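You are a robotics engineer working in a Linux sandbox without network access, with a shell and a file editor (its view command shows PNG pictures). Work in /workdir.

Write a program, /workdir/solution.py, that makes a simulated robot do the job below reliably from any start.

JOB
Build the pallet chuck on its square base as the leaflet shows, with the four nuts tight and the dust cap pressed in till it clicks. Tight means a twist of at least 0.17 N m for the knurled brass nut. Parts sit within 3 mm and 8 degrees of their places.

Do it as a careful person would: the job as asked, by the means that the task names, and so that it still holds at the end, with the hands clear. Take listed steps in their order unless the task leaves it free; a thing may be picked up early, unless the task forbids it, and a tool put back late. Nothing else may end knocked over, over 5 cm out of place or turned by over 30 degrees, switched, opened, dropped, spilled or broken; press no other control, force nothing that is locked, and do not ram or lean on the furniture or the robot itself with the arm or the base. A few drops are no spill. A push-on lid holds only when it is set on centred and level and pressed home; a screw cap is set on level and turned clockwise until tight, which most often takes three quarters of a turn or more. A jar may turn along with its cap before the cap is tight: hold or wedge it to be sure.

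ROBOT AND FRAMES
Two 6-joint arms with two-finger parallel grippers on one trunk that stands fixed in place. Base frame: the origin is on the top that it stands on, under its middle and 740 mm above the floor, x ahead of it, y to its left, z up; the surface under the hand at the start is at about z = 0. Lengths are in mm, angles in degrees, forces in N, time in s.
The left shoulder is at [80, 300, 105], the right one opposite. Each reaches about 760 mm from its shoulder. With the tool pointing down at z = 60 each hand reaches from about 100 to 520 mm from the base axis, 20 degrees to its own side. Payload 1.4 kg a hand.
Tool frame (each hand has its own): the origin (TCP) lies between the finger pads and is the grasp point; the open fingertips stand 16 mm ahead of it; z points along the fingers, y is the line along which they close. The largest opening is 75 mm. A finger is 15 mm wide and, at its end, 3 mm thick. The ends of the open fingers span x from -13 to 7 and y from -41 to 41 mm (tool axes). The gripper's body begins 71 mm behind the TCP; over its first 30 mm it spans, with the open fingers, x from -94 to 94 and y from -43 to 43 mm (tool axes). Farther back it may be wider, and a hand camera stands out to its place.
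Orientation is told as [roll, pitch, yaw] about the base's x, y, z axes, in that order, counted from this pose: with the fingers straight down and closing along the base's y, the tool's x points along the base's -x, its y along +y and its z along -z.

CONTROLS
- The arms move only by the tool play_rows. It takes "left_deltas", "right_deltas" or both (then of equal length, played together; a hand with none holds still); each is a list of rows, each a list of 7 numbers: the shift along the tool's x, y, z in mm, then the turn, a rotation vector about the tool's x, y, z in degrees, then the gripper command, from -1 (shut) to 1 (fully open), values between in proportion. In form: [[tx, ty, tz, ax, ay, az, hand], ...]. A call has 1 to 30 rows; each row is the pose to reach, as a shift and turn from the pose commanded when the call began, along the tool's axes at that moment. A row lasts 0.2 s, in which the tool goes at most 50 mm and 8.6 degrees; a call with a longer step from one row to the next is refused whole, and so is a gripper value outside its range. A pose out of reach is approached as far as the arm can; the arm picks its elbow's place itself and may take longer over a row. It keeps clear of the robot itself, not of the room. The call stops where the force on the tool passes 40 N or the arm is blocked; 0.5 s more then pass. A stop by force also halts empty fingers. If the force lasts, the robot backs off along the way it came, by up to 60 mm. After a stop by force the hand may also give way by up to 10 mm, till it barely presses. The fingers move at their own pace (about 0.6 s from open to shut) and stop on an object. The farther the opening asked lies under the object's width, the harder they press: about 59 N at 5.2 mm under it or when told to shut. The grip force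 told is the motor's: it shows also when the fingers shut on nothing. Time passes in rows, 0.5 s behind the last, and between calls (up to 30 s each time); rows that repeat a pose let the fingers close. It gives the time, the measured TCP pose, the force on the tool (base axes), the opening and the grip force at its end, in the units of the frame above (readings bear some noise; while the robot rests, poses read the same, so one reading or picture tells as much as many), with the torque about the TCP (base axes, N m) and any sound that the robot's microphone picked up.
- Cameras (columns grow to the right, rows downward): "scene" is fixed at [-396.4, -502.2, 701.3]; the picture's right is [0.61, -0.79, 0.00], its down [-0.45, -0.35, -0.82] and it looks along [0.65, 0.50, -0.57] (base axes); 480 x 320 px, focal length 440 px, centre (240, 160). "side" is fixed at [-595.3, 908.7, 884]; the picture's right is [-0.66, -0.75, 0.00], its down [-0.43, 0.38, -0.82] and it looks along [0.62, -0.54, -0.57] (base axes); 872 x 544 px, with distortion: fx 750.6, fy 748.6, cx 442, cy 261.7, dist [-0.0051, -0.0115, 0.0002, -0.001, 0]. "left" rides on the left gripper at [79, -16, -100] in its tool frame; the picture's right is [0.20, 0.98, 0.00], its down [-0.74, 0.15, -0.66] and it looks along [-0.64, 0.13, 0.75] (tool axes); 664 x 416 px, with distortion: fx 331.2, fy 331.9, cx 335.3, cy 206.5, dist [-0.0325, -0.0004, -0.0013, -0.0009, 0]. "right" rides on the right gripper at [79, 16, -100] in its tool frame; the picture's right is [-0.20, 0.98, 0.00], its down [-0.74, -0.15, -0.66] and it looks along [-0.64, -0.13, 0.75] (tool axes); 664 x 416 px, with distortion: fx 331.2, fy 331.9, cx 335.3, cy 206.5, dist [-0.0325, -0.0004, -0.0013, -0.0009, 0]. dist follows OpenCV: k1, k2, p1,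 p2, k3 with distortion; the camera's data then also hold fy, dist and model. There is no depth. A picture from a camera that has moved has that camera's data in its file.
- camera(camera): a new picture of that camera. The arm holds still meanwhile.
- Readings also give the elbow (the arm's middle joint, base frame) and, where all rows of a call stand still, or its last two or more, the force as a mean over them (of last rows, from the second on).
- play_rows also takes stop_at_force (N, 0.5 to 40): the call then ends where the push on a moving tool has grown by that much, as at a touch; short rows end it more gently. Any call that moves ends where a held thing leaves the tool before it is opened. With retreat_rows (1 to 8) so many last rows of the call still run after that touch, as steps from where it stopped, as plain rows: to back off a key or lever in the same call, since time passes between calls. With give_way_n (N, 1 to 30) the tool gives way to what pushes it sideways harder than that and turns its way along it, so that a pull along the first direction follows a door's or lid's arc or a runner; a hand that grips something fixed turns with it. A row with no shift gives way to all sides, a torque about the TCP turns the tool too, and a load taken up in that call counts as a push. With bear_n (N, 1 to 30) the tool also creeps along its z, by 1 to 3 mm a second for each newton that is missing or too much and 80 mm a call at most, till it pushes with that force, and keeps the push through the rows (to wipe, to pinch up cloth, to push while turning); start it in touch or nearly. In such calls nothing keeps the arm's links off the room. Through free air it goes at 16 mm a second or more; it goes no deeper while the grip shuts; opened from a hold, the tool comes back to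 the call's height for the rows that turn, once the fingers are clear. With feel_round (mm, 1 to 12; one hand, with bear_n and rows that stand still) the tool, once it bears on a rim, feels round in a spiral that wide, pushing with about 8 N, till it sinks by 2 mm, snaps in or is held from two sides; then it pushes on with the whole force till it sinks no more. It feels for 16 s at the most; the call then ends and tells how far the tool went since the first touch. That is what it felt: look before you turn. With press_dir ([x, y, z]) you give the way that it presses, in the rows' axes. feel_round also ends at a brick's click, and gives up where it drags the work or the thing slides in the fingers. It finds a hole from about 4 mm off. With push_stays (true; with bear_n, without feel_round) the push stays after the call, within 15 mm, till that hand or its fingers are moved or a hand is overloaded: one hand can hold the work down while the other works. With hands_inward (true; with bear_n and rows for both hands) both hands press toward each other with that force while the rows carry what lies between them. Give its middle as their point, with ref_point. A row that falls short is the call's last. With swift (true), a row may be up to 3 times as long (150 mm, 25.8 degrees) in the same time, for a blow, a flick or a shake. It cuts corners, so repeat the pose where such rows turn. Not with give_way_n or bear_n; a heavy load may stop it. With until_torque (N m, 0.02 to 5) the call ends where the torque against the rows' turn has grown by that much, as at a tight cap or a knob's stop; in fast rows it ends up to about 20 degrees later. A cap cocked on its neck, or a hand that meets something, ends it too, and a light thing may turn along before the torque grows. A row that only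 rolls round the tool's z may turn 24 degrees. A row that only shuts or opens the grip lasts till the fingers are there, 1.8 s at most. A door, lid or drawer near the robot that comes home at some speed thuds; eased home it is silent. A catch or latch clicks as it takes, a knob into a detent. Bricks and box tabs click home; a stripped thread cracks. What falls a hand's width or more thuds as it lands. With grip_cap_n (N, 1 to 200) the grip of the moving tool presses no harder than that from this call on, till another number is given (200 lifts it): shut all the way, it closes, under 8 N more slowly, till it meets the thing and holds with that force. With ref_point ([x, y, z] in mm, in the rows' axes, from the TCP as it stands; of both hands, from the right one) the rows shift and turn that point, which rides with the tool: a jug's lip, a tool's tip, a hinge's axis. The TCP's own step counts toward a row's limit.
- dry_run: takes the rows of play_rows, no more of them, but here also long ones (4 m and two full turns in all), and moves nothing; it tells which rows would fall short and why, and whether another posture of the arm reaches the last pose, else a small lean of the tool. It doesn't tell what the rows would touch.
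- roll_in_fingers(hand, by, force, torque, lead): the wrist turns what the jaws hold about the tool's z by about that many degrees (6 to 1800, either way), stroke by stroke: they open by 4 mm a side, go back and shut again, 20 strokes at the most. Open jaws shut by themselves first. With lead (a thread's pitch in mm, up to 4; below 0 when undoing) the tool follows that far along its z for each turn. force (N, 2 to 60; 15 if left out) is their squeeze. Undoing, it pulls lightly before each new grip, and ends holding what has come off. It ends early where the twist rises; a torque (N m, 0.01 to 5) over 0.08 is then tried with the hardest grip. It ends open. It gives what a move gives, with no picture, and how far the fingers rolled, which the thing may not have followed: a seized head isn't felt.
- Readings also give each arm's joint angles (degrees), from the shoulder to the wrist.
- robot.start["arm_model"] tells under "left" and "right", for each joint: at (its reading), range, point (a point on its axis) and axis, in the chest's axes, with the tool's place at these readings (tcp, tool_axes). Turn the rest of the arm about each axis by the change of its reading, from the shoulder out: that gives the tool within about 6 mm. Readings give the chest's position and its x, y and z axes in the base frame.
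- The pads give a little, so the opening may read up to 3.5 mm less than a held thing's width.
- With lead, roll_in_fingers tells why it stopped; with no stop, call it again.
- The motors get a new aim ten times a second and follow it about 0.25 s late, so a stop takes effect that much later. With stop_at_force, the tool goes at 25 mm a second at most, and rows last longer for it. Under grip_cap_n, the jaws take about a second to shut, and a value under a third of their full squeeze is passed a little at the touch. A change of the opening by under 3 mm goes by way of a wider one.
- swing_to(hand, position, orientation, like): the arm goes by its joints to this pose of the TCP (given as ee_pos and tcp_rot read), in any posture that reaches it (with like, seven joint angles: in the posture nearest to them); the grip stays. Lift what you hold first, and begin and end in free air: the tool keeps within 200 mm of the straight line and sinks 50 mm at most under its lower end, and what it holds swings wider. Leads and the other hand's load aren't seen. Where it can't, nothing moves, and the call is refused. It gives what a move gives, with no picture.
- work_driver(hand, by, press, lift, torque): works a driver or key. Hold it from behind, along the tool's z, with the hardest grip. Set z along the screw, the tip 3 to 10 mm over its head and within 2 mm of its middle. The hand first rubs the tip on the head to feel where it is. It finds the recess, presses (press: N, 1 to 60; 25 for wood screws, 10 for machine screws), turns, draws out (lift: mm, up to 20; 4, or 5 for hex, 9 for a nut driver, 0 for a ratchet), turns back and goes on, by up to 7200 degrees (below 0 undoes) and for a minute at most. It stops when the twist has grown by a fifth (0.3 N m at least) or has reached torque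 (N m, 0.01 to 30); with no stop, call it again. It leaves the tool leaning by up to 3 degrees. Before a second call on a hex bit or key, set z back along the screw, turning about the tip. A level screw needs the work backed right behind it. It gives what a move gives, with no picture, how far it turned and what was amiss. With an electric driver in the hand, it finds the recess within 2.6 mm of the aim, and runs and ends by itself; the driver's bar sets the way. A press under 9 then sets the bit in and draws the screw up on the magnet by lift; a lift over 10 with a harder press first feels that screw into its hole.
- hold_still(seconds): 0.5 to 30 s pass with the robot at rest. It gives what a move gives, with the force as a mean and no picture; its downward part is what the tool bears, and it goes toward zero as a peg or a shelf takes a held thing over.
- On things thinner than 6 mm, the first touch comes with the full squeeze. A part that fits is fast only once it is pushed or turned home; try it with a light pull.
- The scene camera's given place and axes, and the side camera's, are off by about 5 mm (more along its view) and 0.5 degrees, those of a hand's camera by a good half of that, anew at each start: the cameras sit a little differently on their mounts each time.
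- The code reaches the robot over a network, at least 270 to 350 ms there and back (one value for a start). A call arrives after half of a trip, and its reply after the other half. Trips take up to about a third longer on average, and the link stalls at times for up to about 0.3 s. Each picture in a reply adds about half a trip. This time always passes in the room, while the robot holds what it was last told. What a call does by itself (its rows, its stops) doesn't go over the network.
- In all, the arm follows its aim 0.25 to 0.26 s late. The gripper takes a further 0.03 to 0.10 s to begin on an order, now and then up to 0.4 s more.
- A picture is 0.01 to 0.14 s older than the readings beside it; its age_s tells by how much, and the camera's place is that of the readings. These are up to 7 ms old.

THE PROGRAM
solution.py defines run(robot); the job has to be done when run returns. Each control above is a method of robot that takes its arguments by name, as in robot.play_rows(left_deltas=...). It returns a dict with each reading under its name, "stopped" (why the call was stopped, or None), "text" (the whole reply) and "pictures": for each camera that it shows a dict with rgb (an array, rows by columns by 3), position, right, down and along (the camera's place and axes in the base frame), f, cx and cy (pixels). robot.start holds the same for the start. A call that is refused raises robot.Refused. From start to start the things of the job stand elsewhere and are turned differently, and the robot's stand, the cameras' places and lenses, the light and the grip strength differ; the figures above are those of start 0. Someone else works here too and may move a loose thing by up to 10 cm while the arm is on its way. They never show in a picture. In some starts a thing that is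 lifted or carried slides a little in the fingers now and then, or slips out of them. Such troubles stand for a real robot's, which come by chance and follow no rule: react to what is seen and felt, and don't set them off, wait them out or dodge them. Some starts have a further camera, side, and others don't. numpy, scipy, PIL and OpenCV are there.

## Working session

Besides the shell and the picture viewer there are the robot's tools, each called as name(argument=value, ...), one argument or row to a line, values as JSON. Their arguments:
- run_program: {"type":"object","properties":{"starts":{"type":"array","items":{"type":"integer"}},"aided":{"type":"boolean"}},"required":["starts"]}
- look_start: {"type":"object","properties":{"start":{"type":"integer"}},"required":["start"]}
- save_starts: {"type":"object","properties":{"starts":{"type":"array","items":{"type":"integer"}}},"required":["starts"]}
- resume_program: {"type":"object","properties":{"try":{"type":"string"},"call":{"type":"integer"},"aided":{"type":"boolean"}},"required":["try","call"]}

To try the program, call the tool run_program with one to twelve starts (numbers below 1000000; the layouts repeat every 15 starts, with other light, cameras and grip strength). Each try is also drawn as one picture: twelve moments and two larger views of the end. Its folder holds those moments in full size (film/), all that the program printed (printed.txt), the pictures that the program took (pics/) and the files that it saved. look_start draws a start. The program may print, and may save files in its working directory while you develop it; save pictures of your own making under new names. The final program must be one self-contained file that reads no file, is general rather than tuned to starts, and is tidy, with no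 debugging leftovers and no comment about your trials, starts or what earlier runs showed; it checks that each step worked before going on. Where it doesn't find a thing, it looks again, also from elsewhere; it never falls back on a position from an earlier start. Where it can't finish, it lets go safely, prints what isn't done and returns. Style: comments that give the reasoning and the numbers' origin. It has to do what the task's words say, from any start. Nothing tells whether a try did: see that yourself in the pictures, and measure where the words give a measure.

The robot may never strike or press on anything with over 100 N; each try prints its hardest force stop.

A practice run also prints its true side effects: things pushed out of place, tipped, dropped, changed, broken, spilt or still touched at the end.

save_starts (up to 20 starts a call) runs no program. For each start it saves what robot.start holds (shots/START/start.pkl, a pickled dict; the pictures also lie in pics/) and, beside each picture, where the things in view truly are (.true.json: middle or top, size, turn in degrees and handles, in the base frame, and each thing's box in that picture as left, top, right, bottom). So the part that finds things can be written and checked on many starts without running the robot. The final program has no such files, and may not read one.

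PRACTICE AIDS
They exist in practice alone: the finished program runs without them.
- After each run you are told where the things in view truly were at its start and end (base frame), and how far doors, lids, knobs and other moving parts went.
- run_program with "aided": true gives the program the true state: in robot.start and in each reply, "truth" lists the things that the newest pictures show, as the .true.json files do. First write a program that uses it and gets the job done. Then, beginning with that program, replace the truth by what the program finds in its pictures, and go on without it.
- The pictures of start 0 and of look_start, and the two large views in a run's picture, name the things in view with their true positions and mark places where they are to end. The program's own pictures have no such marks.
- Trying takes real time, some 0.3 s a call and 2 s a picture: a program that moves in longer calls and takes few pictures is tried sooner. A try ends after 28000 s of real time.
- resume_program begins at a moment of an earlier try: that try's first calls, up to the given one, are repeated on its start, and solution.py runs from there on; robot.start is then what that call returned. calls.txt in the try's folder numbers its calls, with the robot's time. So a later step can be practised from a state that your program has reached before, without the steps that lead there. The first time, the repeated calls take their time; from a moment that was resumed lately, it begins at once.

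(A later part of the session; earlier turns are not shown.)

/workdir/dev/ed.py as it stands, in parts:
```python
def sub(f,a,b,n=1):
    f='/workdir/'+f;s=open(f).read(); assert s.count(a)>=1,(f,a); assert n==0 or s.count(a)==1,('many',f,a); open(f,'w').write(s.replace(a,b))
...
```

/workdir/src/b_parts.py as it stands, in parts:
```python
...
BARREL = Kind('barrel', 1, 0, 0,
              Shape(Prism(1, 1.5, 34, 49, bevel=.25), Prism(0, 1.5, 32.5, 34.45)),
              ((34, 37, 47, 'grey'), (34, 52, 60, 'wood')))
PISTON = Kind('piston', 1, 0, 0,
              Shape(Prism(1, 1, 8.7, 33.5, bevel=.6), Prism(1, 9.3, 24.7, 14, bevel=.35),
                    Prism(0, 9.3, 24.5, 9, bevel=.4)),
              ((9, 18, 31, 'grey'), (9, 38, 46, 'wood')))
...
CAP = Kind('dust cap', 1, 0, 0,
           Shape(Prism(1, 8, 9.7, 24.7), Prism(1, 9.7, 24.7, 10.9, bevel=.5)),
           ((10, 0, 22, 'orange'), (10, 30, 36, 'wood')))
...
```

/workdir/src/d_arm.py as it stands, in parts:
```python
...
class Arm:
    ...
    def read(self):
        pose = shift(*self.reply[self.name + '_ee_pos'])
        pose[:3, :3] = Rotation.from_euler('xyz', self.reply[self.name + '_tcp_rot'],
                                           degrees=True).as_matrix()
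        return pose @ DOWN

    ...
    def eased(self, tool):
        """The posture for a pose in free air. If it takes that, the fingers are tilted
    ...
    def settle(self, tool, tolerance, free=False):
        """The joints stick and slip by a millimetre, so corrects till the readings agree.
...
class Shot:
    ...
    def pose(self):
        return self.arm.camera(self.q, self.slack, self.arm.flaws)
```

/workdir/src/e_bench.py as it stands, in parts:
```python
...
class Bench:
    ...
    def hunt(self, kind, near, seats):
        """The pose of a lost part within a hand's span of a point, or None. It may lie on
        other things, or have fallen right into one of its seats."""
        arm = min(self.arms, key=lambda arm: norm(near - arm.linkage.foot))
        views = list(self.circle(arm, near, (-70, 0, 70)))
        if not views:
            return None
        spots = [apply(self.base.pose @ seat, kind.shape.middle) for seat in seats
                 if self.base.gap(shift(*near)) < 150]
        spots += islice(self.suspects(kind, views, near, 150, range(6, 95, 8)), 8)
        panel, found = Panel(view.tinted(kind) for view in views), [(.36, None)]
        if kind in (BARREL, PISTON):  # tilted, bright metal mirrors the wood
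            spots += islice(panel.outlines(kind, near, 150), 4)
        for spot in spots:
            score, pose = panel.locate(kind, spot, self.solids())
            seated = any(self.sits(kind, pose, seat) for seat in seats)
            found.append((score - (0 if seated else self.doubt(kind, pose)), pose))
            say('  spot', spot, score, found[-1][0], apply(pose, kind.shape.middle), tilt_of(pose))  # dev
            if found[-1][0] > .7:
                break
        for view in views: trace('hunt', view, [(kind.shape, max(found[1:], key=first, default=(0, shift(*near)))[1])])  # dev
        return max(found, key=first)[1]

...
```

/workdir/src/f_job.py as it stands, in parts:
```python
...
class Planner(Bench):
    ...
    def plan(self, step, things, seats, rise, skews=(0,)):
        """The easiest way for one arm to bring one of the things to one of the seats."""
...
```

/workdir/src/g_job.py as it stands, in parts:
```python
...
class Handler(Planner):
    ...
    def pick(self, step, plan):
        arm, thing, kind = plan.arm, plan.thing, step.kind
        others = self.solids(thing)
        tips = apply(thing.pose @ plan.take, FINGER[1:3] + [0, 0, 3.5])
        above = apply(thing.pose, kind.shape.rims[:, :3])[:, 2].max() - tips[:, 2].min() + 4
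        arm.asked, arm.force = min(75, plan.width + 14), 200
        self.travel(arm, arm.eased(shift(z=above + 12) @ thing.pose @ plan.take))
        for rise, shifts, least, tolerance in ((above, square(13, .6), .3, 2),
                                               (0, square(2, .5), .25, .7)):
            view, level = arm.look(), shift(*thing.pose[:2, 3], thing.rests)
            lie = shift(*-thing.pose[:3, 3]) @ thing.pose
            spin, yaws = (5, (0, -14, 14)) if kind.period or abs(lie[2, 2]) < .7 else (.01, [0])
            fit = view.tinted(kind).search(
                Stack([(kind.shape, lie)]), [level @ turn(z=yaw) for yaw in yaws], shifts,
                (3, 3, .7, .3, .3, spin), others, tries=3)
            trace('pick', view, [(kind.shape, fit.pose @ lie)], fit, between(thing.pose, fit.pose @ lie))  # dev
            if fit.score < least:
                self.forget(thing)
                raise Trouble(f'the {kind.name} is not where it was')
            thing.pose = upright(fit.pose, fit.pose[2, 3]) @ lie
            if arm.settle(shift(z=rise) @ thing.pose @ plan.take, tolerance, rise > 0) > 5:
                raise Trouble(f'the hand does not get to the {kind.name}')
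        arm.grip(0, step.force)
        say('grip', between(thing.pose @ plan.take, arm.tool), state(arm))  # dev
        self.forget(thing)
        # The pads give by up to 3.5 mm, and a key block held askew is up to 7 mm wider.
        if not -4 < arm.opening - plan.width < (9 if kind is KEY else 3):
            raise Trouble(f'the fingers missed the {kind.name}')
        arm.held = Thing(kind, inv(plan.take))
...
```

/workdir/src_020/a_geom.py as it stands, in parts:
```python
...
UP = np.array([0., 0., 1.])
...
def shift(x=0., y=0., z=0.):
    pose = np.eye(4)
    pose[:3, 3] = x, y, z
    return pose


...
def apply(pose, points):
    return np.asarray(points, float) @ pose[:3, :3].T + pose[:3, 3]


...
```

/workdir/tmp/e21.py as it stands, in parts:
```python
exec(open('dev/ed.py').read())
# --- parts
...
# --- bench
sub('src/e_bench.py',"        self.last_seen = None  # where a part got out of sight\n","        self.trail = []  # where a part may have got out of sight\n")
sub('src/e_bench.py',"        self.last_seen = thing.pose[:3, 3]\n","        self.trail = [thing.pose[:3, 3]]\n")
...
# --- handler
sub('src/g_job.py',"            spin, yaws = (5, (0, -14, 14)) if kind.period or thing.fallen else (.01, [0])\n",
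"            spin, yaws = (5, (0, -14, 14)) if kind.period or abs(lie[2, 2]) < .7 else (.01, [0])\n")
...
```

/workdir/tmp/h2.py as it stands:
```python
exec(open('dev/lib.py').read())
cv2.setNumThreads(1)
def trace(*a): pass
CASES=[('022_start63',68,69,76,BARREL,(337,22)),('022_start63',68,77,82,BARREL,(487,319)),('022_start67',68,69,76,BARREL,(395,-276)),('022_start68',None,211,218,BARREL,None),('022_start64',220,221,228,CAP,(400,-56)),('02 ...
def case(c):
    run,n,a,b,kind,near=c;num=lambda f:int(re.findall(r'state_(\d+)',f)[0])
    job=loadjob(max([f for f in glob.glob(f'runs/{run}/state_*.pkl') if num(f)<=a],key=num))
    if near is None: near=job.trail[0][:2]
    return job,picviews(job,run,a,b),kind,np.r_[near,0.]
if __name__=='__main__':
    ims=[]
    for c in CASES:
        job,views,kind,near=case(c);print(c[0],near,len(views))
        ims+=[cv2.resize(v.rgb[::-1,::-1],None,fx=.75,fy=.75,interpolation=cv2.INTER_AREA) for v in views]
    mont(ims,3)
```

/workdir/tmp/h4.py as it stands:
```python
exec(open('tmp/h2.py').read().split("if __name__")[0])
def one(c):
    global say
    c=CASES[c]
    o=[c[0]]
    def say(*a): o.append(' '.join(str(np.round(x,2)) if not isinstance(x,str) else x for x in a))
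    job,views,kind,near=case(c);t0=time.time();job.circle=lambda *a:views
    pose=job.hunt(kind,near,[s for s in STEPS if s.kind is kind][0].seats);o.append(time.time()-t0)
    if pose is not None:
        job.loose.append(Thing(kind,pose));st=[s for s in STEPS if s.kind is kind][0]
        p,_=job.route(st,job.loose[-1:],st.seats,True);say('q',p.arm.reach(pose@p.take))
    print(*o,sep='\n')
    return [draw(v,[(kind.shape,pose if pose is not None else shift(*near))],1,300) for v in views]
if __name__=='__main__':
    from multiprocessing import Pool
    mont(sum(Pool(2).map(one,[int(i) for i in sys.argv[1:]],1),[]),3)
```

View /workdir/tmp/m.png

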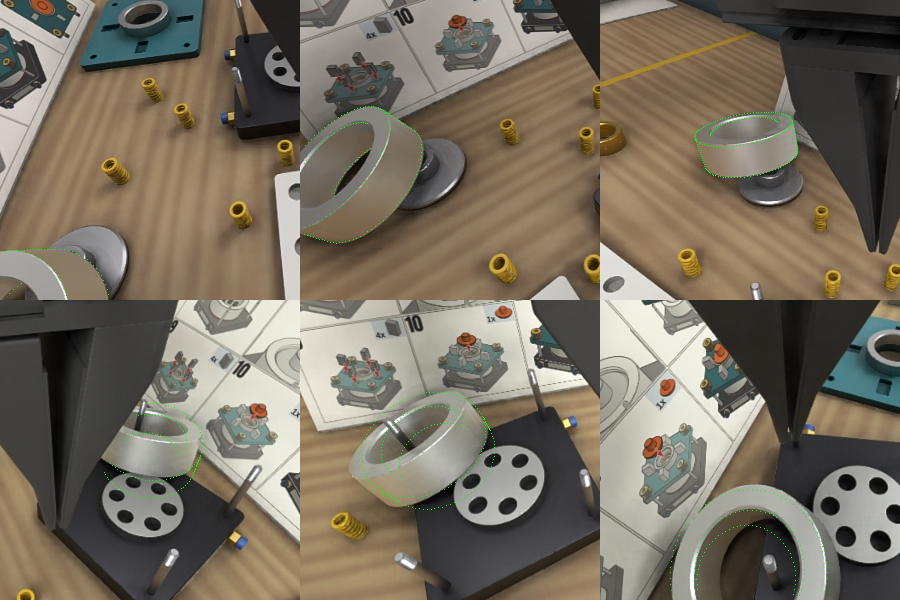

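```bash
cd /workdir && export OMP_NUM_THREADS=1 OPENBLAS_NUM_THREADS=1 && sed -i 's/if not isinstance(x,str) else x/if not isinstance(x,(str,bool)) else str(x)/' tmp/h4.py && time python tmp/h4.py 0 2 4
```

```text
022_start63
  spot [267.55 -50.23  43.  ] 0.14 -0.86 [279.86 -63.95  29.28] 30.16
  spot [244.  52.  94.] 0.12 -0.08 [247.01  61.52  69.23] 6.53
  spot [280. -44.  46.] 0.28 0.28 [266.33 -50.09  16.45] 2.58
  spot [247.  22.   6.] 0.12 -0.88 [247.81  27.53   3.97] 28.85
  spot [253. -20.  94.] 0.2 -0.0 [250.16 -11.64  76.06] 29.4
  spot [463. 124.   6.] 0.17 -0.83 [445.41 131.54  -6.23] 21.41
  spot [292. -92.  14.] 0.16 -0.84 [284.47 -78.91   9.59] 16.38
  spot [487.  85.  70.] 0.12 -0.18 [470.02  83.53  46.9 ] 29.56
  spot [418. 160.  78.] 0.21 -0.09 [434.5  145.9   45.61] 19.26
  spot [457. 147.  37.] 0.69 0.69 [459.32 148.25  32.23] 17.45
  spot [477. -38.  12.] 0.29 -0.71 [481.17 -29.92   8.44] 29.74
  spot [432. 117.  12.] 0.24 -0.76 [448.73 126.99  19.48] 32.02
  spot [422.  87.  12.] 0.15 -0.85 [431.46  74.1    5.6 ] 32.9
18.245899200439453
PLAN barrel 1.72 1.72 True left [457.53 143.48] 0.0 15
q [-19.75  40.5  -25.45 -19.51 -18.63  -7.16]
022_start67
  spot [ 409.86 -238.26   43.  ] 0.29 -0.71 [ 394.13 -231.21   17.45] 20.32
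  spot [ 440. -387.   78.] 0.32 0.12 [ 427.33 -403.77   65.45] 31.79
  spot [ 326. -207.   38.] 0.12 -0.08 [ 337.84 -197.35   49.61] 0.82
  spot [ 494. -357.   78.] 0.12 -0.18 [ 495.56 -348.3    98.45] 33.85
  spot [ 461. -414.   30.] 0.15 -0.85 [ 445.59 -428.22   16.07] 20.76
  spot [ 521. -321.    6.] 0.26 -0.74 [ 513.59 -326.23  -23.11] 30.94
  spot [ 245. -426.   70.] 0.06 -0.14 [ 239.09 -431.76   62.4 ] 32.72
  spot [ 377. -198.   14.] 0.17 -0.83 [ 385.18 -211.31    0.22] 25.61
  spot [ 308. -198.   94.] 0.14 -0.16 [ 294.81 -184.81   84.01] 10.47
  spot [ 465. -176.   32.] 0.72 0.72 [ 462.56 -178.35   32.2 ] 19.76
14.540152072906494
PLAN barrel 3.46 3.46 True right [ 458.61 -182.53] 16.0 15
q [ 26.05  46.17 -32.41 -13.62  -6.24   4.26]
022_start64
  spot [353.01  25.12  89.35] 0.2 -0.1 [342.2   34.62  93.36] 5.17
  spot [ 454. -206.   22.] 0.69 0.69 [ 461.12 -227.67   14.35] 0.63
  spot [ 520. -206.   62.] 0.39 0.19 [ 543.14 -208.6    42.93] 32.52
  spot [505.  -2.  78.] 0.21 0.01 [514.22 -15.78  52.12] 44.33
  spot [ 514. -176.   78.] 0.31 0.01 [ 510.01 -192.83   66.79] 21.8
  spot [ 550. -194.   54.] 0.38 0.18 [ 546.02 -208.4    39.53] 26.05
  spot [ 514. -143.   86.] 0.2 -0.1 [ 511.97 -141.24   90.74] 10.4
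  spot [550.   4.  62.] 0.28 0.08 [540.55  -6.59  26.92] 39.23
  spot [ 514. -110.   86.] 0.3 0.1 [ 527.14 -107.86   73.9 ] 20.8
6.688777685165405
PLAN dust cap 3.52 3.52 True right [ 461.25 -227.71] 16.0 22
q [  8.88  27.66   1.68 -43.84   2.77   0.29]
real	0m22.576s
user	0m41.248s
sys	0m0.095s
```

```bash
cd /workdir && export OMP_NUM_THREADS=1 OPENBLAS_NUM_THREADS=1 && python - <<'E'
exec(open('dev/ed.py').read())
sub('src/e_bench.py','''        if kind in (BARREL, PISTON):  # tilted, bright metal mirrors the wood
''','''        if kind in (BARREL, PISTON, CAP):  # their colours abound on the base and the leaflet
''')
sub('src/g_job.py','''        above = apply(thing.pose, kind.shape.rims[:, :3])[:, 2].max() - tips[:, 2].min() + 4
''','''        way = UP if thing.fallen else thing.pose[:3, 2]
        above = max(apply(thing.pose, kind.shape.rims[:, :3]) @ way) - min(tips @ way) + 4
''')
sub('src/g_job.py','arm.eased(shift(z=above + 12) @ thing.pose @ plan.take)','arm.eased(shift(*way * (above + 12)) @ thing.pose @ plan.take)')
sub('src/g_job.py','arm.settle(shift(z=rise) @ thing.pose','arm.settle(shift(*way * rise) @ thing.pose')
E
(timeout 100 python dev/mock.py 13 2>&1 | tail -3) & (timeout 100 python dev/mock.py 4 2>&1 | tail -3); wait; python dev/build.py limit=98
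```

```text
    raise self._value
FileNotFoundError: [Errno 2] No such file or directory: '/workdir/tmp/bench4.pkl'
13 [334.  12.] [] 490 calls 975 s; cpu 21 seal:l7 ring:l1 ring:l1 ring:r1 ring:r2 ring:l3 ring:l3/8 rrel:l2/8 ston:l15 cage:l6/8 over:r2/8 nut:r1 nut:l1 nut:r2/8 nut:l3/8 Sl21 Sr17 Sl19 Sr20 Sl21 Sr17 Sl19 Sr20 Sl21 lock:r3/8 lock:r7/24 lock:r7/16 lock:r13/38  cap:r2/8 

2099 lines 107928 bytes
```

run_program(
  starts=[75,76,77,78,79,80,81,82,83,87,88,89],
)

```text
start 75: the program ran to its end; ended at 1653 s after 958 calls; force stops 0; side effects: none; picture: runs/023_start75/film.png
truly, at the start (base frame, mm): square chuck base middle [332.0, 98.0, 41.0], turned -91.0 degrees; yellow die spring middle [188.0, 47.0, 13.0], turned -55.0 degrees; yellow die spring middle [77.0, 147.0, 13.0], turned -102.0 degrees; yellow die spring middle [117.0, 111.0, 13.0], turned -55.0 degrees; yellow die spring middle [359.0, 386.0, 13.0], turned -73.0 degrees; yellow die spring middle [470.0, 451.0, 13.0], turned -109.0 degrees; yellow die spring middle [455.0, 87.0, 13.0], turned -1.0 degrees; red seal middle [181.0, 436.0, 14.0], turned -92.0 degrees; chuck barrel middle [433.0, 233.0, 17.0], turned -95.0 degrees; steel piston middle [468.0, 378.0, 13.0], turned -98.0 degrees; brass ball cage middle [402.0, 556.0, 9.0], turned -68.0 degrees; teal chuck cover middle [422.0, -79.0, 13.0], turned -96.0 degrees; steel key block middle [144.0, 4.0, 14.0], turned 21.0 degrees; steel key block middle [229.0, -130.0, 14.0], turned -128.0 degrees; steel key block middle [181.0, -208.0, 14.0], turned 63.0 degrees; steel key block middle [305.0, -119.0, 14.0], turned 90.0 degrees
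truly, at the end (base frame, mm): square chuck base middle [332.0, 98.0, 41.0], turned -91.0 degrees; yellow die spring middle [319.0, 87.0, 35.0], turned -57.0 degrees; yellow die spring middle [320.0, 109.0, 35.0], turned -75.0 degrees; yellow die spring middle [339.0, 120.0, 35.0], turned -27.0 degrees; yellow die spring middle [358.0, 108.0, 35.0], turned -119.0 degrees; yellow die spring middle [338.0, 76.0, 34.0], turned -173.0 degrees; yellow die spring middle [358.0, 86.0, 34.0], turned 87.0 degrees; red seal middle [339.0, 98.0, 24.0], turned 157.0 degrees; chuck barrel middle [339.0, 97.0, 43.0], turned -155.0 degrees; steel piston middle [339.0, 97.0, 59.0], turned -146.0 degrees; brass ball cage middle [339.0, 97.0, 66.0], turned -137.0 degrees; teal chuck cover middle [339.0, 97.0, 72.0], turned -92.0 degrees; steel key block middle [338.0, 52.0, 77.0], turned -91.0 degrees; steel key block middle [294.0, 98.0, 77.0], turned -1.0 degrees; steel key block middle [340.0, 142.0, 77.0], turned 89.0 degrees; steel key block middle [384.0, 96.0, 77.0], turned 178.0 degrees
Trying again: the cover does not go in.
The chuck is built.

start 76: the program ran to its end; ended at 2117 s after 1188 calls; force stops 0; side effects: none; picture: runs/023_start76/film.png
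truly, at the start (base frame, mm): square chuck base middle [343.0, 50.0, 41.0], turned -90.0 degrees; yellow die spring middle [397.0, 155.0, 13.0], turned 163.0 degrees; yellow die spring middle [333.0, -79.0, 13.0], turned 66.0 degrees; yellow die spring middle [191.0, 302.0, 13.0], turned 164.0 degrees; yellow die spring middle [205.0, 61.0, 13.0], turned -20.0 degrees; yellow die spring middle [191.0, 101.0, 13.0], turned 168.0 degrees; yellow die spring middle [354.0, 425.0, 13.0], turned -21.0 degrees; red seal middle [248.0, 397.0, 14.0], turned -92.0 degrees; chuck barrel middle [395.0, 254.0, 17.0], turned 3.0 degrees; steel piston middle [558.0, 360.0, 13.0], turned -177.0 degrees; brass ball cage middle [444.0, 418.0, 9.0], turned -27.0 degrees; teal chuck cover middle [427.0, -117.0, 13.0], turned -91.0 degrees; steel key block middle [241.0, -229.0, 14.0], turned 172.0 degrees; steel key block middle [167.0, -292.0, 14.0], turned 133.0 degrees; steel key block middle [154.0, -164.0, 14.0], turned -79.0 degrees; steel key block middle [171.0, 1.0, 14.0], turned 32.0 degrees
truly, at the end (base frame, mm): square chuck base middle [343.0, 50.0, 41.0], turned -90.0 degrees; yellow die spring middle [350.0, 28.0, 34.0], turned 162.0 degrees; yellow die spring middle [369.0, 39.0, 34.0], turned 37.0 degrees; yellow die spring middle [331.0, 61.0, 35.0], turned 91.0 degrees; yellow die spring middle [331.0, 39.0, 35.0], turned -22.0 degrees; yellow die spring middle [350.0, 72.0, 35.0], turned -177.0 degrees; yellow die spring middle [369.0, 61.0, 35.0], turned -80.0 degrees; red seal middle [350.0, 50.0, 24.0], turned -159.0 degrees; chuck barrel middle [350.0, 50.0, 43.0], turned -57.0 degrees; steel piston middle [351.0, 49.0, 59.0], turned 137.0 degrees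; brass ball cage middle [351.0, 50.0, 66.0], turned -59.0 degrees; teal chuck cover middle [350.0, 50.0, 72.0], turned -180.0 degrees; steel key block middle [350.0, 5.0, 77.0], turned -90.0 degrees; steel key block middle [395.0, 51.0, 77.0], turned -180.0 degrees; steel key block middle [305.0, 50.0, 77.0], turned -179.0 degrees; steel key block middle [350.0, 95.0, 77.0], turned 91.0 degrees
Trying again: the cover does not go in.
Trying again: the cover does not go in.
Trying again: the left arm stopped: stopped in row 7 (left hand): the held thing left the tool; the commanded pose is now the measured one.
The chuck is built.

start 77: the program ran to its end; ended at 1804 s after 1011 calls; force stops 0; side effects: none; picture: runs/023_start77/film.png
truly, at the start (base frame, mm): square chuck base middle [309.0, 73.0, 41.0], turned -87.0 degrees; yellow die spring middle [334.0, 530.0, 13.0], turned -168.0 degrees; yellow die spring middle [253.0, 403.0, 13.0], turned -15.0 degrees; yellow die spring middle [254.0, -170.0, 13.0], turned 127.0 degrees; yellow die spring middle [203.0, 347.0, 13.0], turned 149.0 degrees; yellow die spring middle [207.0, 78.0, 13.0], turned 115.0 degrees; yellow die spring middle [247.0, -58.0, 13.0], turned 145.0 degrees; red seal middle [348.0, 402.0, 14.0], turned -87.0 degrees; chuck barrel middle [412.0, 259.0, 17.0], turned -158.0 degrees; steel piston middle [476.0, 403.0, 13.0], turned -138.0 degrees; brass ball cage middle [179.0, 256.0, 9.0], turned -31.0 degrees; teal chuck cover middle [423.0, -118.0, 13.0], turned 88.0 degrees; steel key block middle [450.0, -19.0, 14.0], turned 128.0 degrees; steel key block middle [315.0, -30.0, 14.0], turned 149.0 degrees; steel key block middle [304.0, -99.0, 14.0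], turned 39.0 degrees; steel key block middle [308.0, -344.0, 14.0], turned -66.0 degrees
truly, at the end (base frame, mm): square chuck base middle [309.0, 73.0, 41.0], turned -87.0 degrees; yellow die spring middle [334.0, 85.0, 35.0], turned 150.0 degrees; yellow die spring middle [314.0, 96.0, 35.0], turned -87.0 degrees; yellow die spring middle [335.0, 63.0, 35.0], turned 116.0 degrees; yellow die spring middle [296.0, 84.0, 35.0], turned 59.0 degrees; yellow die spring middle [317.0, 51.0, 35.0], turned -180.0 degrees; red seal middle [316.0, 73.0, 24.0], turned -138.0 degrees; chuck barrel middle [315.0, 74.0, 43.0], turned 175.0 degrees; steel piston middle [316.0, 74.0, 59.0], turned 126.0 degrees; brass ball cage middle [316.0, 74.0, 66.0], turned -87.0 degrees; teal chuck cover middle [316.0, 73.0, 72.0], turned 93.0 degrees; steel key block middle [314.0, 119.0, 77.0], turned 93.0 degrees; steel key block middle [270.0, 60.0, 76.0], turned -178.0 degrees; steel key block middle [319.0, 28.0, 77.0], turned 93.0 degrees; steel key block middle [361.0, 76.0, 77.0], turned 3.0 degrees; knurled brass nut middle [365.0, 128.0, 77.0], turned 73.0 degrees
Trying again: the nut is not where it was.
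Trying again: the left arm stopped: stopped in row 8 (left hand): the held thing left the tool; the commanded pose is now the measured one.
Trying again: the right arm stopped: stopped in row 18 (right hand): the held thing left the tool; the commanded pose is now the measured one.
The chuck is built.

start 78: the program ran to its end; ended at 1632 s after 940 calls; force stops 0; side effects: none; picture: runs/023_start78/film.png
truly, at the start (base frame, mm): square chuck base middle [274.0, -49.0, 41.0], turned 89.0 degrees; yellow die spring middle [158.0, 39.0, 13.0], turned 137.0 degrees; yellow die spring middle [330.0, 90.0, 13.0], turned -135.0 degrees; yellow die spring middle [433.0, 35.0, 13.0], turned 99.0 degrees; yellow die spring middle [291.0, 42.0, 13.0], turned -135.0 degrees; yellow die spring middle [381.0, -14.0, 13.0], turned 23.0 degrees; yellow die spring middle [417.0, -54.0, 13.0], turned -116.0 degrees; red seal middle [238.0, 280.0, 14.0], turned -114.0 degrees; chuck barrel middle [486.0, 321.0, 17.0], turned 174.0 degrees; steel piston middle [446.0, 109.0, 13.0], turned -75.0 degrees; brass ball cage middle [384.0, 290.0, 9.0], turned -69.0 degrees; teal chuck cover middle [443.0, -175.0, 13.0], turned 90.0 degrees; steel key block middle [265.0, -245.0, 14.0], turned 24.0 degrees; steel key block middle [278.0, -330.0, 14.0], turned 75.0 degrees; steel key block middle [340.0, -496.0, 14.0], turned 44.0 degrees; steel key block middle [470.0, -425.0, 14.0], turned 77.0 degrees
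truly, at the end (base frame, mm): square chuck base middle [274.0, -49.0, 41.0], turned 89.0 degrees; yellow die spring middle [249.0, -60.0, 35.0], turned 104.0 degrees; yellow die spring middle [269.0, -27.0, 34.0], turned -151.0 degrees; yellow die spring middle [287.0, -60.0, 35.0], turned 178.0 degrees; red seal middle [268.0, -49.0, 24.0], turned 179.0 degrees; chuck barrel middle [268.0, -49.0, 43.0], turned 105.0 degrees; steel piston middle [268.0, -48.0, 59.0], turned -90.0 degrees; brass ball cage middle [268.0, -48.0, 66.0], turned -145.0 degrees; teal chuck cover middle [268.0, -49.0, 72.0], turned 89.0 degrees; steel key block middle [314.0, -49.0, 77.0], turned -1.0 degrees; steel key block middle [269.0, -4.0, 77.0], turned 90.0 degrees; steel key block middle [268.0, -94.0, 77.0], turned 90.0 degrees; steel key block middle [223.0, -48.0, 77.0], turned 179.0 degrees; knurled brass nut middle [321.0, 2.0, 77.0], turned -162.0 degrees; knurled brass nut middle [319.0, -102.0, 77.0], turned 154.0 degrees; knurled brass nut middle [217.0, 4.0, 77.0], turned -112.0 degrees
The chuck is built.

start 79: the program ran to its end; ended at 1900 s after 1083 calls; force stops 0; side effects: none; picture: runs/023_start79/film.png
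truly, at the start (base frame, mm): square chuck base middle [347.0, 25.0, 41.0], turned -91.0 degrees; yellow die spring middle [189.0, 153.0, 13.0], turned 38.0 degrees; yellow die spring middle [204.0, 29.0, 13.0], turned -113.0 degrees; yellow die spring middle [457.0, 304.0, 13.0], turned 96.0 degrees; yellow die spring middle [231.0, 118.0, 13.0], turned 79.0 degrees; yellow die spring middle [318.0, 319.0, 13.0], turned -42.0 degrees; yellow die spring middle [456.0, 127.0, 13.0], turned 16.0 degrees; red seal middle [224.0, 389.0, 14.0], turned -91.0 degrees; chuck barrel middle [424.0, 211.0, 17.0], turned -16.0 degrees; steel piston middle [239.0, 512.0, 13.0], turned 56.0 degrees; brass ball cage middle [400.0, 502.0, 9.0], turned -68.0 degrees; teal chuck cover middle [408.0, -132.0, 13.0], turned -89.0 degrees; steel key block middle [621.0, -305.0, 14.0], turned -30.0 degrees; steel key block middle [476.0, -327.0, 14.0], turned -72.0 degrees; steel key block middle [218.0, -251.0, 14.0], turned 65.0 degrees; steel key block middle [294.0, -154.0, 14.0], turned -28.0 degrees
truly, at the end (base frame, mm): square chuck base middle [347.0, 25.0, 41.0], turned -91.0 degrees; yellow die spring middle [335.0, 36.0, 35.0], turned 38.0 degrees; yellow die spring middle [373.0, 35.0, 35.0], turned -56.0 degrees; yellow die spring middle [354.0, 47.0, 35.0], turned 77.0 degrees; yellow die spring middle [334.0, 14.0, 34.0], turned -102.0 degrees; yellow die spring middle [372.0, 13.0, 35.0], turned 31.0 degrees; red seal middle [353.0, 25.0, 24.0], turned -122.0 degrees; chuck barrel middle [353.0, 24.0, 43.0], turned -50.0 degrees; steel piston middle [353.0, 24.0, 59.0], turned -113.0 degrees; brass ball cage middle [353.0, 24.0, 66.0], turned -150.0 degrees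; teal chuck cover middle [353.0, 24.0, 72.0], turned -92.0 degrees; steel key block middle [398.0, 23.0, 77.0], turned 179.0 degrees; steel key block middle [354.0, 69.0, 77.0], turned 88.0 degrees; steel key block middle [352.0, -21.0, 77.0], turned 88.0 degrees; steel key block middle [308.0, 25.0, 77.0], turned -2.0 degrees; knurled brass nut middle [407.0, 75.0, 77.0], turned 75.0 degrees
The chuck is built.

start 80: the program ran to its end; ended at 1724 s after 919 calls; force stops 0; side effects: none; picture: runs/023_start80/film.png
truly, at the start (base frame, mm): square chuck base middle [318.0, 128.0, 41.0], turned 3.0 degrees; yellow die spring middle [259.0, 414.0, 13.0], turned 156.0 degrees; yellow die spring middle [417.0, 130.0, 13.0], turned 34.0 degrees; yellow die spring middle [138.0, 224.0, 13.0], turned 75.0 degrees; yellow die spring middle [367.0, 348.0, 13.0], turned -162.0 degrees; yellow die spring middle [189.0, 333.0, 13.0], turned 20.0 degrees; red seal middle [378.0, 487.0, 14.0], turned -58.0 degrees; chuck barrel middle [386.0, 271.0, 17.0], turned -89.0 degrees; steel piston middle [580.0, 430.0, 13.0], turned 106.0 degrees; brass ball cage middle [162.0, 424.0, 9.0], turned 163.0 degrees; teal chuck cover middle [373.0, -44.0, 13.0], turned -172.0 degrees; steel key block middle [218.0, -122.0, 14.0], turned -137.0 degrees; steel key block middle [539.0, -141.0, 14.0], turned 50.0 degrees; steel key block middle [219.0, 151.0, 14.0], turned 38.0 degrees; steel key block middle [274.0, -221.0, 14.0], turned -137.0 degrees; knurled brass nut middle [308.0, -344.0, 7.0], turned -49.0 degrees
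truly, at the end (base frame, mm): square chuck base middle [318.0, 128.0, 41.0], turned 3.0 degrees; yellow die spring middle [296.0, 133.0, 35.0], turned 99.0 degrees; yellow die spring middle [307.0, 114.0, 35.0], turned 6.0 degrees; yellow die spring middle [329.0, 115.0, 35.0], turned -11.0 degrees; yellow die spring middle [328.0, 154.0, 35.0], turned 157.0 degrees; yellow die spring middle [305.0, 153.0, 35.0], turned -67.0 degrees; red seal middle [317.0, 134.0, 24.0], turned -134.0 degrees; chuck barrel middle [318.0, 134.0, 43.0], turned -101.0 degrees; steel piston middle [318.0, 134.0, 59.0], turned 56.0 degrees; brass ball cage middle [317.0, 135.0, 66.0], turned 61.0 degrees; teal chuck cover middle [318.0, 134.0, 72.0], turned -178.0 degrees; steel key block middle [363.0, 136.0, 77.0], turned 2.0 degrees; steel key block middle [273.0, 132.0, 77.0], turned 3.0 degrees; steel key block middle [316.0, 178.0, 77.0], turned -87.0 degrees; steel key block middle [319.0, 89.0, 77.0], turned -87.0 degrees; knurled brass nut middle [372.0, 85.0, 77.0], turned -35.0 degrees
Trying again: the barrel is not where it was.
Trying again: the left arm stopped: stopped in row 11 (left hand): the held thing left the tool; the commanded pose is now the measured one.
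The chuck is built.

start 81: the program ran to its end; ended at 1718 s after 932 calls; force stops 0; side effects: none; picture: runs/023_start81/film.png
truly, at the start (base frame, mm): square chuck base middle [262.0, 91.0, 41.0], turned 10.0 degrees; yellow die spring middle [295.0, 544.0, 13.0], turned -172.0 degrees; yellow die spring middle [388.0, 140.0, 13.0], turned -101.0 degrees; yellow die spring middle [485.0, 127.0, 13.0], turned 132.0 degrees; yellow die spring middle [455.0, 7.0, 13.0], turned 139.0 degrees; yellow die spring middle [347.0, 290.0, 13.0], turned -7.0 degrees; yellow die spring middle [214.0, 299.0, 13.0], turned 121.0 degrees; red seal middle [199.0, 434.0, 14.0], turned -91.0 degrees; chuck barrel middle [438.0, 309.0, 17.0], turned 154.0 degrees; steel piston middle [507.0, 522.0, 13.0], turned -24.0 degrees; brass ball cage middle [396.0, 510.0, 9.0], turned -75.0 degrees; teal chuck cover middle [325.0, -87.0, 13.0], turned -102.0 degrees; steel key block middle [220.0, -147.0, 14.0], turned 74.0 degrees; steel key block middle [424.0, -75.0, 14.0], turned -91.0 degrees; steel key block middle [131.0, -229.0, 14.0], turned 133.0 degrees; steel key block middle [160.0, -176.0, 14.0], turned 34.0 degrees
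truly, at the end (base frame, mm): square chuck base middle [262.0, 91.0, 41.0], turned 10.0 degrees; yellow die spring middle [240.0, 93.0, 35.0], turned 106.0 degrees; yellow die spring middle [269.0, 118.0, 35.0], turned -103.0 degrees; yellow die spring middle [283.0, 101.0, 34.0], turned -171.0 degrees; yellow die spring middle [275.0, 80.0, 34.0], turned 165.0 degrees; yellow die spring middle [247.0, 114.0, 35.0], turned -43.0 degrees; yellow die spring middle [254.0, 77.0, 35.0], turned 40.0 degrees; red seal middle [261.0, 97.0, 24.0], turned -175.0 degrees; chuck barrel middle [262.0, 97.0, 43.0], turned 120.0 degrees; steel piston middle [262.0, 97.0, 59.0], turned -101.0 degrees; brass ball cage middle [262.0, 97.0, 66.0], turned -143.0 degrees; teal chuck cover middle [262.0, 97.0, 72.0], turned -80.0 degrees; steel key block middle [270.0, 52.0, 77.0], turned 100.0 degrees; steel key block middle [217.0, 89.0, 77.0], turned -170.0 degrees; steel key block middle [306.0, 105.0, 77.0], turned -170.0 degrees; steel key block middle [254.0, 141.0, 77.0], turned 100.0 degrees
Trying again: the nut is not where it was.
Trying again: the nut does not go in.
The chuck is built.

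start 82: the program ran to its end; ended at 2123 s after 1274 calls; force stops 0; side effects: none; picture: runs/023_start82/film.png
truly, at the start (base frame, mm): square chuck base middle [412.0, -245.0, 41.0], turned 13.0 degrees; yellow die spring middle [397.0, 69.0, 13.0], turned 136.0 degrees; yellow die spring middle [457.0, 83.0, 13.0], turned 120.0 degrees; yellow die spring middle [516.0, -22.0, 13.0], turned -162.0 degrees; yellow die spring middle [414.0, -120.0, 13.0], turned 115.0 degrees; yellow die spring middle [290.0, -263.0, 13.0], turned -145.0 degrees; yellow die spring middle [270.0, 83.0, 13.0], turned 7.0 degrees; red seal middle [170.0, 79.0, 14.0], turned -93.0 degrees; chuck barrel middle [416.0, -39.0, 17.0], turned -84.0 degrees; steel piston middle [161.0, -198.0, 13.0], turned -165.0 degrees; brass ball cage middle [41.0, -105.0, 9.0], turned 111.0 degrees; teal chuck cover middle [416.0, -421.0, 13.0], turned -91.0 degrees; steel key block middle [294.0, -623.0, 14.0], turned -14.0 degrees; steel key block middle [226.0, -454.0, 14.0], turned -88.0 degrees; steel key block middle [275.0, -415.0, 14.0], turned 138.0 degrees; steel key block middle [293.0, -479.0, 14.0], turned -69.0 degrees
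truly, at the end (base frame, mm): square chuck base middle [412.0, -245.0, 41.0], turned 13.0 degrees; yellow die spring middle [417.0, -218.0, 35.0], turned -152.0 degrees; yellow die spring middle [432.0, -233.0, 34.0], turned 44.0 degrees; yellow die spring middle [425.0, -254.0, 34.0], turned 180.0 degrees; yellow die spring middle [395.0, -222.0, 35.0], turned 99.0 degrees; yellow die spring middle [389.0, -243.0, 35.0], turned -146.0 degrees; yellow die spring middle [404.0, -259.0, 35.0], turned -71.0 degrees; red seal middle [410.0, -238.0, 24.0], turned -160.0 degrees; chuck barrel middle [411.0, -238.0, 43.0], turned -143.0 degrees; steel piston middle [411.0, -238.0, 59.0], turned -159.0 degrees; brass ball cage middle [412.0, -239.0, 66.0], turned -11.0 degrees; teal chuck cover middle [411.0, -238.0, 72.0], turned -167.0 degrees; steel key block middle [400.0, -194.0, 77.0], turned 103.0 degrees; steel key block middle [455.0, -228.0, 77.0], turned 13.0 degrees; steel key block middle [367.0, -248.0, 77.0], turned -167.0 degrees; steel key block middle [421.0, -282.0, 77.0], turned -77.0 degrees
Trying again: the cover does not go in.
Trying again: the cover does not go in.
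Trying again: the dust cap does not go in.
The chuck is built.

start 83: the program ran to its end; ended at 1859 s after 1078 calls; force stops 0; side effects: none; picture: runs/023_start83/film.png
truly, at the start (base frame, mm): square chuck base middle [380.0, 65.0, 41.0], turned 89.0 degrees; yellow die spring middle [259.0, 21.0, 13.0], turned -49.0 degrees; yellow die spring middle [99.0, 155.0, 13.0], turned 38.0 degrees; yellow die spring middle [184.0, 285.0, 13.0], turned 112.0 degrees; yellow die spring middle [495.0, 58.0, 13.0], turned -76.0 degrees; yellow die spring middle [211.0, 13.0, 13.0], turned -148.0 degrees; yellow die spring middle [181.0, 198.0, 13.0], turned 142.0 degrees; red seal middle [265.0, 407.0, 14.0], turned -105.0 degrees; chuck barrel middle [408.0, 224.0, 17.0], turned -162.0 degrees; steel piston middle [422.0, 352.0, 13.0], turned 12.0 degrees; brass ball cage middle [370.0, 436.0, 9.0], turned 108.0 degrees; teal chuck cover middle [437.0, -91.0, 13.0], turned -92.0 degrees; steel key block middle [347.0, -371.0, 14.0], turned 145.0 degrees; steel key block middle [244.0, -231.0, 14.0], turned 91.0 degrees; steel key block middle [524.0, -228.0, 14.0], turned 178.0 degrees; steel key block middle [115.0, -178.0, 14.0], turned 7.0 degrees
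truly, at the end (base frame, mm): square chuck base middle [380.0, 65.0, 41.0], turned 89.0 degrees; yellow die spring middle [373.0, 42.0, 35.0], turned 84.0 degrees; yellow die spring middle [374.0, 87.0, 34.0], turned 37.0 degrees; yellow die spring middle [354.0, 54.0, 35.0], turned 17.0 degrees; yellow die spring middle [393.0, 76.0, 34.0], turned -121.0 degrees; yellow die spring middle [354.0, 76.0, 35.0], turned 126.0 degrees; red seal middle [373.0, 65.0, 24.0], turned -175.0 degrees; chuck barrel middle [374.0, 65.0, 43.0], turned 139.0 degrees; steel piston middle [374.0, 65.0, 59.0], turned -26.0 degrees; brass ball cage middle [374.0, 66.0, 66.0], turned 71.0 degrees; teal chuck cover middle [373.0, 64.0, 72.0], turned -91.0 degrees; steel key block middle [373.0, 19.0, 77.0], turned -91.0 degrees; steel key block middle [328.0, 65.0, 77.0], turned -2.0 degrees; steel key block middle [375.0, 109.0, 77.0], turned -91.0 degrees; steel key block middle [418.0, 63.0, 77.0], turned 179.0 degrees; knurled brass nut middle [323.0, 118.0, 77.0], turned 40.0 degrees
Trying again: the left arm stopped: stopped in row 1 (left hand): the held thing left the tool; the commanded pose is now the measured one.
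Trying again: the spring does not go in.
Trying again: the left arm stopped: stopped in row 8 (left hand): the held thing left the tool; the commanded pose is now the measured one.
Trying again: the left arm stopped: stopped in row 12 (left hand): the held thing left the tool; the commanded pose is now the measured one.
The chuck is built.

start 87: the program ran to its end; ended at 1565 s after 917 calls; force stops 0; side effects: none; picture: runs/023_start87/film.png
truly, at the start (base frame, mm): square chuck base middle [204.0, 113.0, 41.0], turned -88.0 degrees; yellow die spring middle [390.0, 454.0, 13.0], turned 144.0 degrees; yellow die spring middle [102.0, 49.0, 13.0], turned 76.0 degrees; yellow die spring middle [311.0, 53.0, 13.0], turned -82.0 degrees; yellow die spring middle [73.0, -62.0, 13.0], turned -57.0 degrees; yellow die spring middle [122.0, 372.0, 13.0], turned 57.0 degrees; yellow die spring middle [264.0, 584.0, 13.0], turned -166.0 degrees; red seal middle [217.0, 454.0, 14.0], turned -83.0 degrees; chuck barrel middle [348.0, 259.0, 17.0], turned -109.0 degrees; steel piston middle [343.0, 390.0, 13.0], turned -91.0 degrees; brass ball cage middle [332.0, 140.0, 9.0], turned 44.0 degrees; teal chuck cover middle [319.0, -84.0, 13.0], turned -91.0 degrees; steel key block middle [239.0, -352.0, 14.0], turned 147.0 degrees; steel key block middle [218.0, -25.0, 14.0], turned -31.0 degrees; steel key block middle [208.0, -273.0, 14.0], turned 62.0 degrees; steel key block middle [398.0, -310.0, 14.0], turned -153.0 degrees
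truly, at the end (base frame, mm): square chuck base middle [204.0, 113.0, 41.0], turned -88.0 degrees; yellow die spring middle [192.0, 101.0, 35.0], turned 57.0 degrees; yellow die spring middle [191.0, 123.0, 35.0], turned 93.0 degrees; yellow die spring middle [210.0, 135.0, 35.0], turned -79.0 degrees; yellow die spring middle [230.0, 102.0, 34.0], turned -67.0 degrees; yellow die spring middle [212.0, 91.0, 35.0], turned -106.0 degrees; yellow die spring middle [229.0, 125.0, 34.0], turned 133.0 degrees; red seal middle [211.0, 113.0, 24.0], turned -177.0 degrees; chuck barrel middle [211.0, 113.0, 43.0], turned -146.0 degrees; steel piston middle [211.0, 113.0, 59.0], turned -148.0 degrees; teal chuck cover middle [211.0, 113.0, 72.0], turned -88.0 degrees; steel key block middle [166.0, 111.0, 77.0], turned -178.0 degrees; steel key block middle [212.0, 68.0, 77.0], turned -88.0 degrees; steel key block middle [210.0, 157.0, 77.0], turned 92.0 degrees; steel key block middle [256.0, 114.0, 77.0], turned -178.0 degrees; knurled brass nut middle [261.0, 167.0, 77.0], turned 41.0 degrees
The chuck is built.

start 88: the program ran to its end; ended at 1790 s after 987 calls; force stops 0; side effects: none; picture: runs/023_start88/film.png
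truly, at the start (base frame, mm): square chuck base middle [327.0, 11.0, 41.0], turned -85.0 degrees; yellow die spring middle [217.0, -49.0, 13.0], turned -166.0 degrees; yellow die spring middle [282.0, -173.0, 13.0], turned -56.0 degrees; yellow die spring middle [173.0, 60.0, 13.0], turned 109.0 degrees; yellow die spring middle [510.0, 387.0, 13.0], turned 2.0 degrees; yellow die spring middle [175.0, 139.0, 13.0], turned 91.0 degrees; yellow die spring middle [495.0, 104.0, 13.0], turned 66.0 degrees; red seal middle [234.0, 309.0, 14.0], turned -87.0 degrees; chuck barrel middle [401.0, 162.0, 17.0], turned 175.0 degrees; steel piston middle [253.0, 440.0, 13.0], turned 171.0 degrees; brass ball cage middle [510.0, 269.0, 9.0], turned -163.0 degrees; teal chuck cover middle [403.0, -165.0, 13.0], turned -54.0 degrees; steel key block middle [610.0, -361.0, 14.0], turned -25.0 degrees; steel key block middle [473.0, -30.0, 14.0], turned -22.0 degrees; steel key block middle [435.0, -428.0, 14.0], turned -79.0 degrees; steel key block middle [568.0, -242.0, 14.0], turned -134.0 degrees
truly, at the end (base frame, mm): square chuck base middle [327.0, 11.0, 41.0], turned -86.0 degrees; yellow die spring middle [354.0, 2.0, 34.0], turned 137.0 degrees; yellow die spring middle [336.0, -10.0, 35.0], turned -35.0 degrees; yellow die spring middle [332.0, 34.0, 35.0], turned 126.0 degrees; yellow die spring middle [314.0, 22.0, 35.0], turned 93.0 degrees; yellow die spring middle [316.0, 0.0, 35.0], turned 131.0 degrees; red seal middle [333.0, 12.0, 24.0], turned 171.0 degrees; chuck barrel middle [335.0, 12.0, 43.0], turned 161.0 degrees; steel piston middle [335.0, 12.0, 59.0], turned 34.0 degrees; brass ball cage middle [334.0, 12.0, 66.0], turned 147.0 degrees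; teal chuck cover middle [334.0, 12.0, 72.0], turned 4.0 degrees; steel key block middle [338.0, -33.0, 77.0], turned 94.0 degrees; steel key block middle [331.0, 57.0, 78.0], turned -86.0 degrees; steel key block middle [289.0, 9.0, 78.0], turned 5.0 degrees; steel key block middle [379.0, 16.0, 77.0], turned -175.0 degrees; knurled brass nut middle [390.0, -36.0, 77.0], turned 23.0 degrees
Trying again: the left arm stopped: stopped in row 9 (left hand): the held thing left the tool; the commanded pose is now the measured one.
The chuck is built.

start 89: the program ran to its end; ended at 2108 s after 1221 calls; force stops 0; side effects: none; picture: runs/023_start89/film.png
truly, at the start (base frame, mm): square chuck base middle [341.0, -56.0, 41.0], turned -88.0 degrees; yellow die spring middle [169.0, 126.0, 13.0], turned -2.0 degrees; yellow die spring middle [484.0, -59.0, 13.0], turned -76.0 degrees; yellow die spring middle [150.0, 47.0, 13.0], turned -27.0 degrees; yellow die spring middle [182.0, -118.0, 13.0], turned -151.0 degrees; yellow die spring middle [157.0, -67.0, 13.0], turned 23.0 degrees; yellow die spring middle [211.0, -19.0, 13.0], turned 55.0 degrees; red seal middle [216.0, 297.0, 14.0], turned -94.0 degrees; chuck barrel middle [410.0, 103.0, 17.0], turned -61.0 degrees; steel piston middle [431.0, 297.0, 13.0], turned -84.0 degrees; brass ball cage middle [448.0, 399.0, 9.0], turned 108.0 degrees; teal chuck cover middle [387.0, -230.0, 13.0], turned -102.0 degrees; steel key block middle [559.0, -460.0, 14.0], turned 80.0 degrees; steel key block middle [133.0, -345.0, 14.0], turned 83.0 degrees; steel key block middle [234.0, -364.0, 14.0], turned -59.0 degrees; steel key block middle [378.0, -486.0, 14.0], turned 69.0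 degrees
truly, at the end (base frame, mm): square chuck base middle [341.0, -56.0, 41.0], turned -88.0 degrees; yellow die spring middle [347.0, -33.0, 35.0], turned 17.0 degrees; yellow die spring middle [366.0, -43.0, 34.0], turned 0.0 degrees; yellow die spring middle [367.0, -65.0, 35.0], turned -54.0 degrees; yellow die spring middle [329.0, -67.0, 35.0], turned -162.0 degrees; yellow die spring middle [348.0, -78.0, 35.0], turned 12.0 degrees; yellow die spring middle [328.0, -45.0, 35.0], turned 28.0 degrees; red seal middle [347.0, -55.0, 24.0], turned 178.0 degrees; chuck barrel middle [348.0, -55.0, 43.0], turned -80.0 degrees; steel piston middle [348.0, -55.0, 59.0], turned -132.0 degrees; brass ball cage middle [348.0, -55.0, 66.0], turned 46.0 degrees; teal chuck cover middle [348.0, -55.0, 72.0], turned -88.0 degrees; steel key block middle [347.0, -10.0, 77.0], turned 92.0 degrees; steel key block middle [393.0, -54.0, 77.0], turned -178.0 degrees; steel key block middle [350.0, -100.0, 77.0], turned -89.0 degrees; knurled brass nut middle [297.0, -109.0, 77.0], turned 89.0 degrees
Trying again: the key block does not go in.
The chuck is built.
```

```bash
cd /workdir && export OMP_NUM_THREADS=1 OPENBLAS_NUM_THREADS=1; grep -a -E 'TROUBLE|FOUND|RIGHT|END' runs/023_*/log.txt | sed 's/runs.023_start//; s/.log.txt//' | cut -c1-110; python - <<'E'
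import glob,cv2
f=sorted(glob.glob('/workdir/runs/023_start77/film/*'));print([x.split('/')[-1] for x in f],cv2.imread(f[-1]).shape)
print([x.split('/')[-1] for x in glob.glob('/workdir/runs/023_start77/*') if 'state_' not in x])
E
```

```text
75:423 TROUBLE the cover does not go in [ 54.2 44.9 -46.2 -16.7 1.8 2.2]
75:958 END real 2487 sim 1652
76:411 TROUBLE the cover does not go in [ 51.6 31.1 -24.5 -28.8 -1.8 -4.6]
76:501 TROUBLE the cover does not go in [ 50.6 36.8 -35.2 -16.4 12.6 52. ]
76:1090 TROUBLE the left arm stopped: stopped in row 7 (left hand): the held thing left the tool; the commande
76:1103 FOUND key block [243.6 -60.9 0.1] 0.72
76:1188 END real 3160 sim 2117
77:460 TROUBLE the nut is not where it was [ 78.4 4.9 36.3 -17. 1.6 -4.6]
77:467 FOUND nut [ 134.3 -156.9 0.3] 0.96
77:714 TROUBLE the left arm stopped: stopped in row 8 (left hand): the held thing left the tool; the commanded
77:803 TROUBLE the right arm stopped: stopped in row 18 (right hand): the held thing left the tool; the comman
77:922 FOUND key block [338.3 -45.6 5.7] 90.08
77:922 RIGHT 2.04 right 43.00 9.37 20.27 [ 312.5 -227.7 0.5]
77:1011 END real 2715 sim 1804
78:940 END real 2699 sim 1632
79:1083 END real 2802 sim 1900
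80:265 TROUBLE the barrel is not where it was [ 2.3 21.8 2.4 -23.2 0.9 4.9]
80:272 FOUND barrel [429.9 335.3 0. ] 0.44
80:683 TROUBLE the left arm stopped: stopped in row 11 (left hand): the held thing left the tool; the commande
80:919 END real 2579 sim 1724
81:356 TROUBLE the nut is not where it was [-72.6 12.2 18.4 -30.5 1.3 -2.1]
81:363 FOUND nut [216.4 -5.4 1.1] 1.08
81:495 TROUBLE the nut does not go in [ 77.2 49. -38.5 -15.5 -36.2 98.2]
81:932 END real 2668 sim 1718
82:415 TROUBLE the cover does not go in [ 9. 25.7 -15.2 -14.7 0. -6.4]
82:490 TROUBLE the cover does not go in [ 15.5 21.9 -8.9 -14.9 0.5 59.4]
82:1222 TROUBLE the dust cap does not go in [ 10.3 27.8 -19.9 -9.5 -0.1 4.7]
82:1274 END real 3257 sim 2123
83:182 TROUBLE the left arm stopped: stopped in row 1 (left hand): the held thing left the tool; the commanded
83:194 FOUND spring [259.4 21.6 -0.7] 1.46
83:270 TROUBLE the spring does not go in [-42.5 38.3 -23.9 -16.3 0.7 -49. ]
83:503 TROUBLE the left arm stopped: stopped in row 8 (left hand): the held thing left the tool; the commanded
83:515 FOUND nut [152.4 79.4 11.1] 87.88
83:555 TROUBLE the left arm stopped: stopped in row 12 (left hand): the held thing left the tool; the commande
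83:567 FOUND nut [291.6 -55.9 -0.7] 0.44
83:592 RIGHT 15.88 left 0.00 87.65 14.79 [174.8 200.6 11. ]
83:610 RIGHT 0.56 left 36.00 9.11 21.97 [305.1 317.8 1.7]
83:1078 END real 2760 sim 1859
87:917 END real 2659 sim 1564
88:737 TROUBLE the left arm stopped: stopped in row 9 (left hand): the held thing left the tool; the commanded
88:987 END real 2937 sim 1789
89:1145 TROUBLE the key block does not go in [ 34.6 36.3 -27.5 -14. -6.4 -27.3]
89:1221 END real 3516 sim 2108
['00_0s.png', '01_47s.png', '02_89s.png', '03_183s.png', '04_287s.png', '05_395s.png', '06_609s.png', '07_818s.png', '08_1011s.png', '09_1248s.png', '10_1468s.png', '11_1804s.png'] (400, 640, 3)
['log.txt', 'film', 'calls.txt', 'solution.py', 'texts.txt', 'tr', 'printed.txt', 'pics', 'film.png']
```

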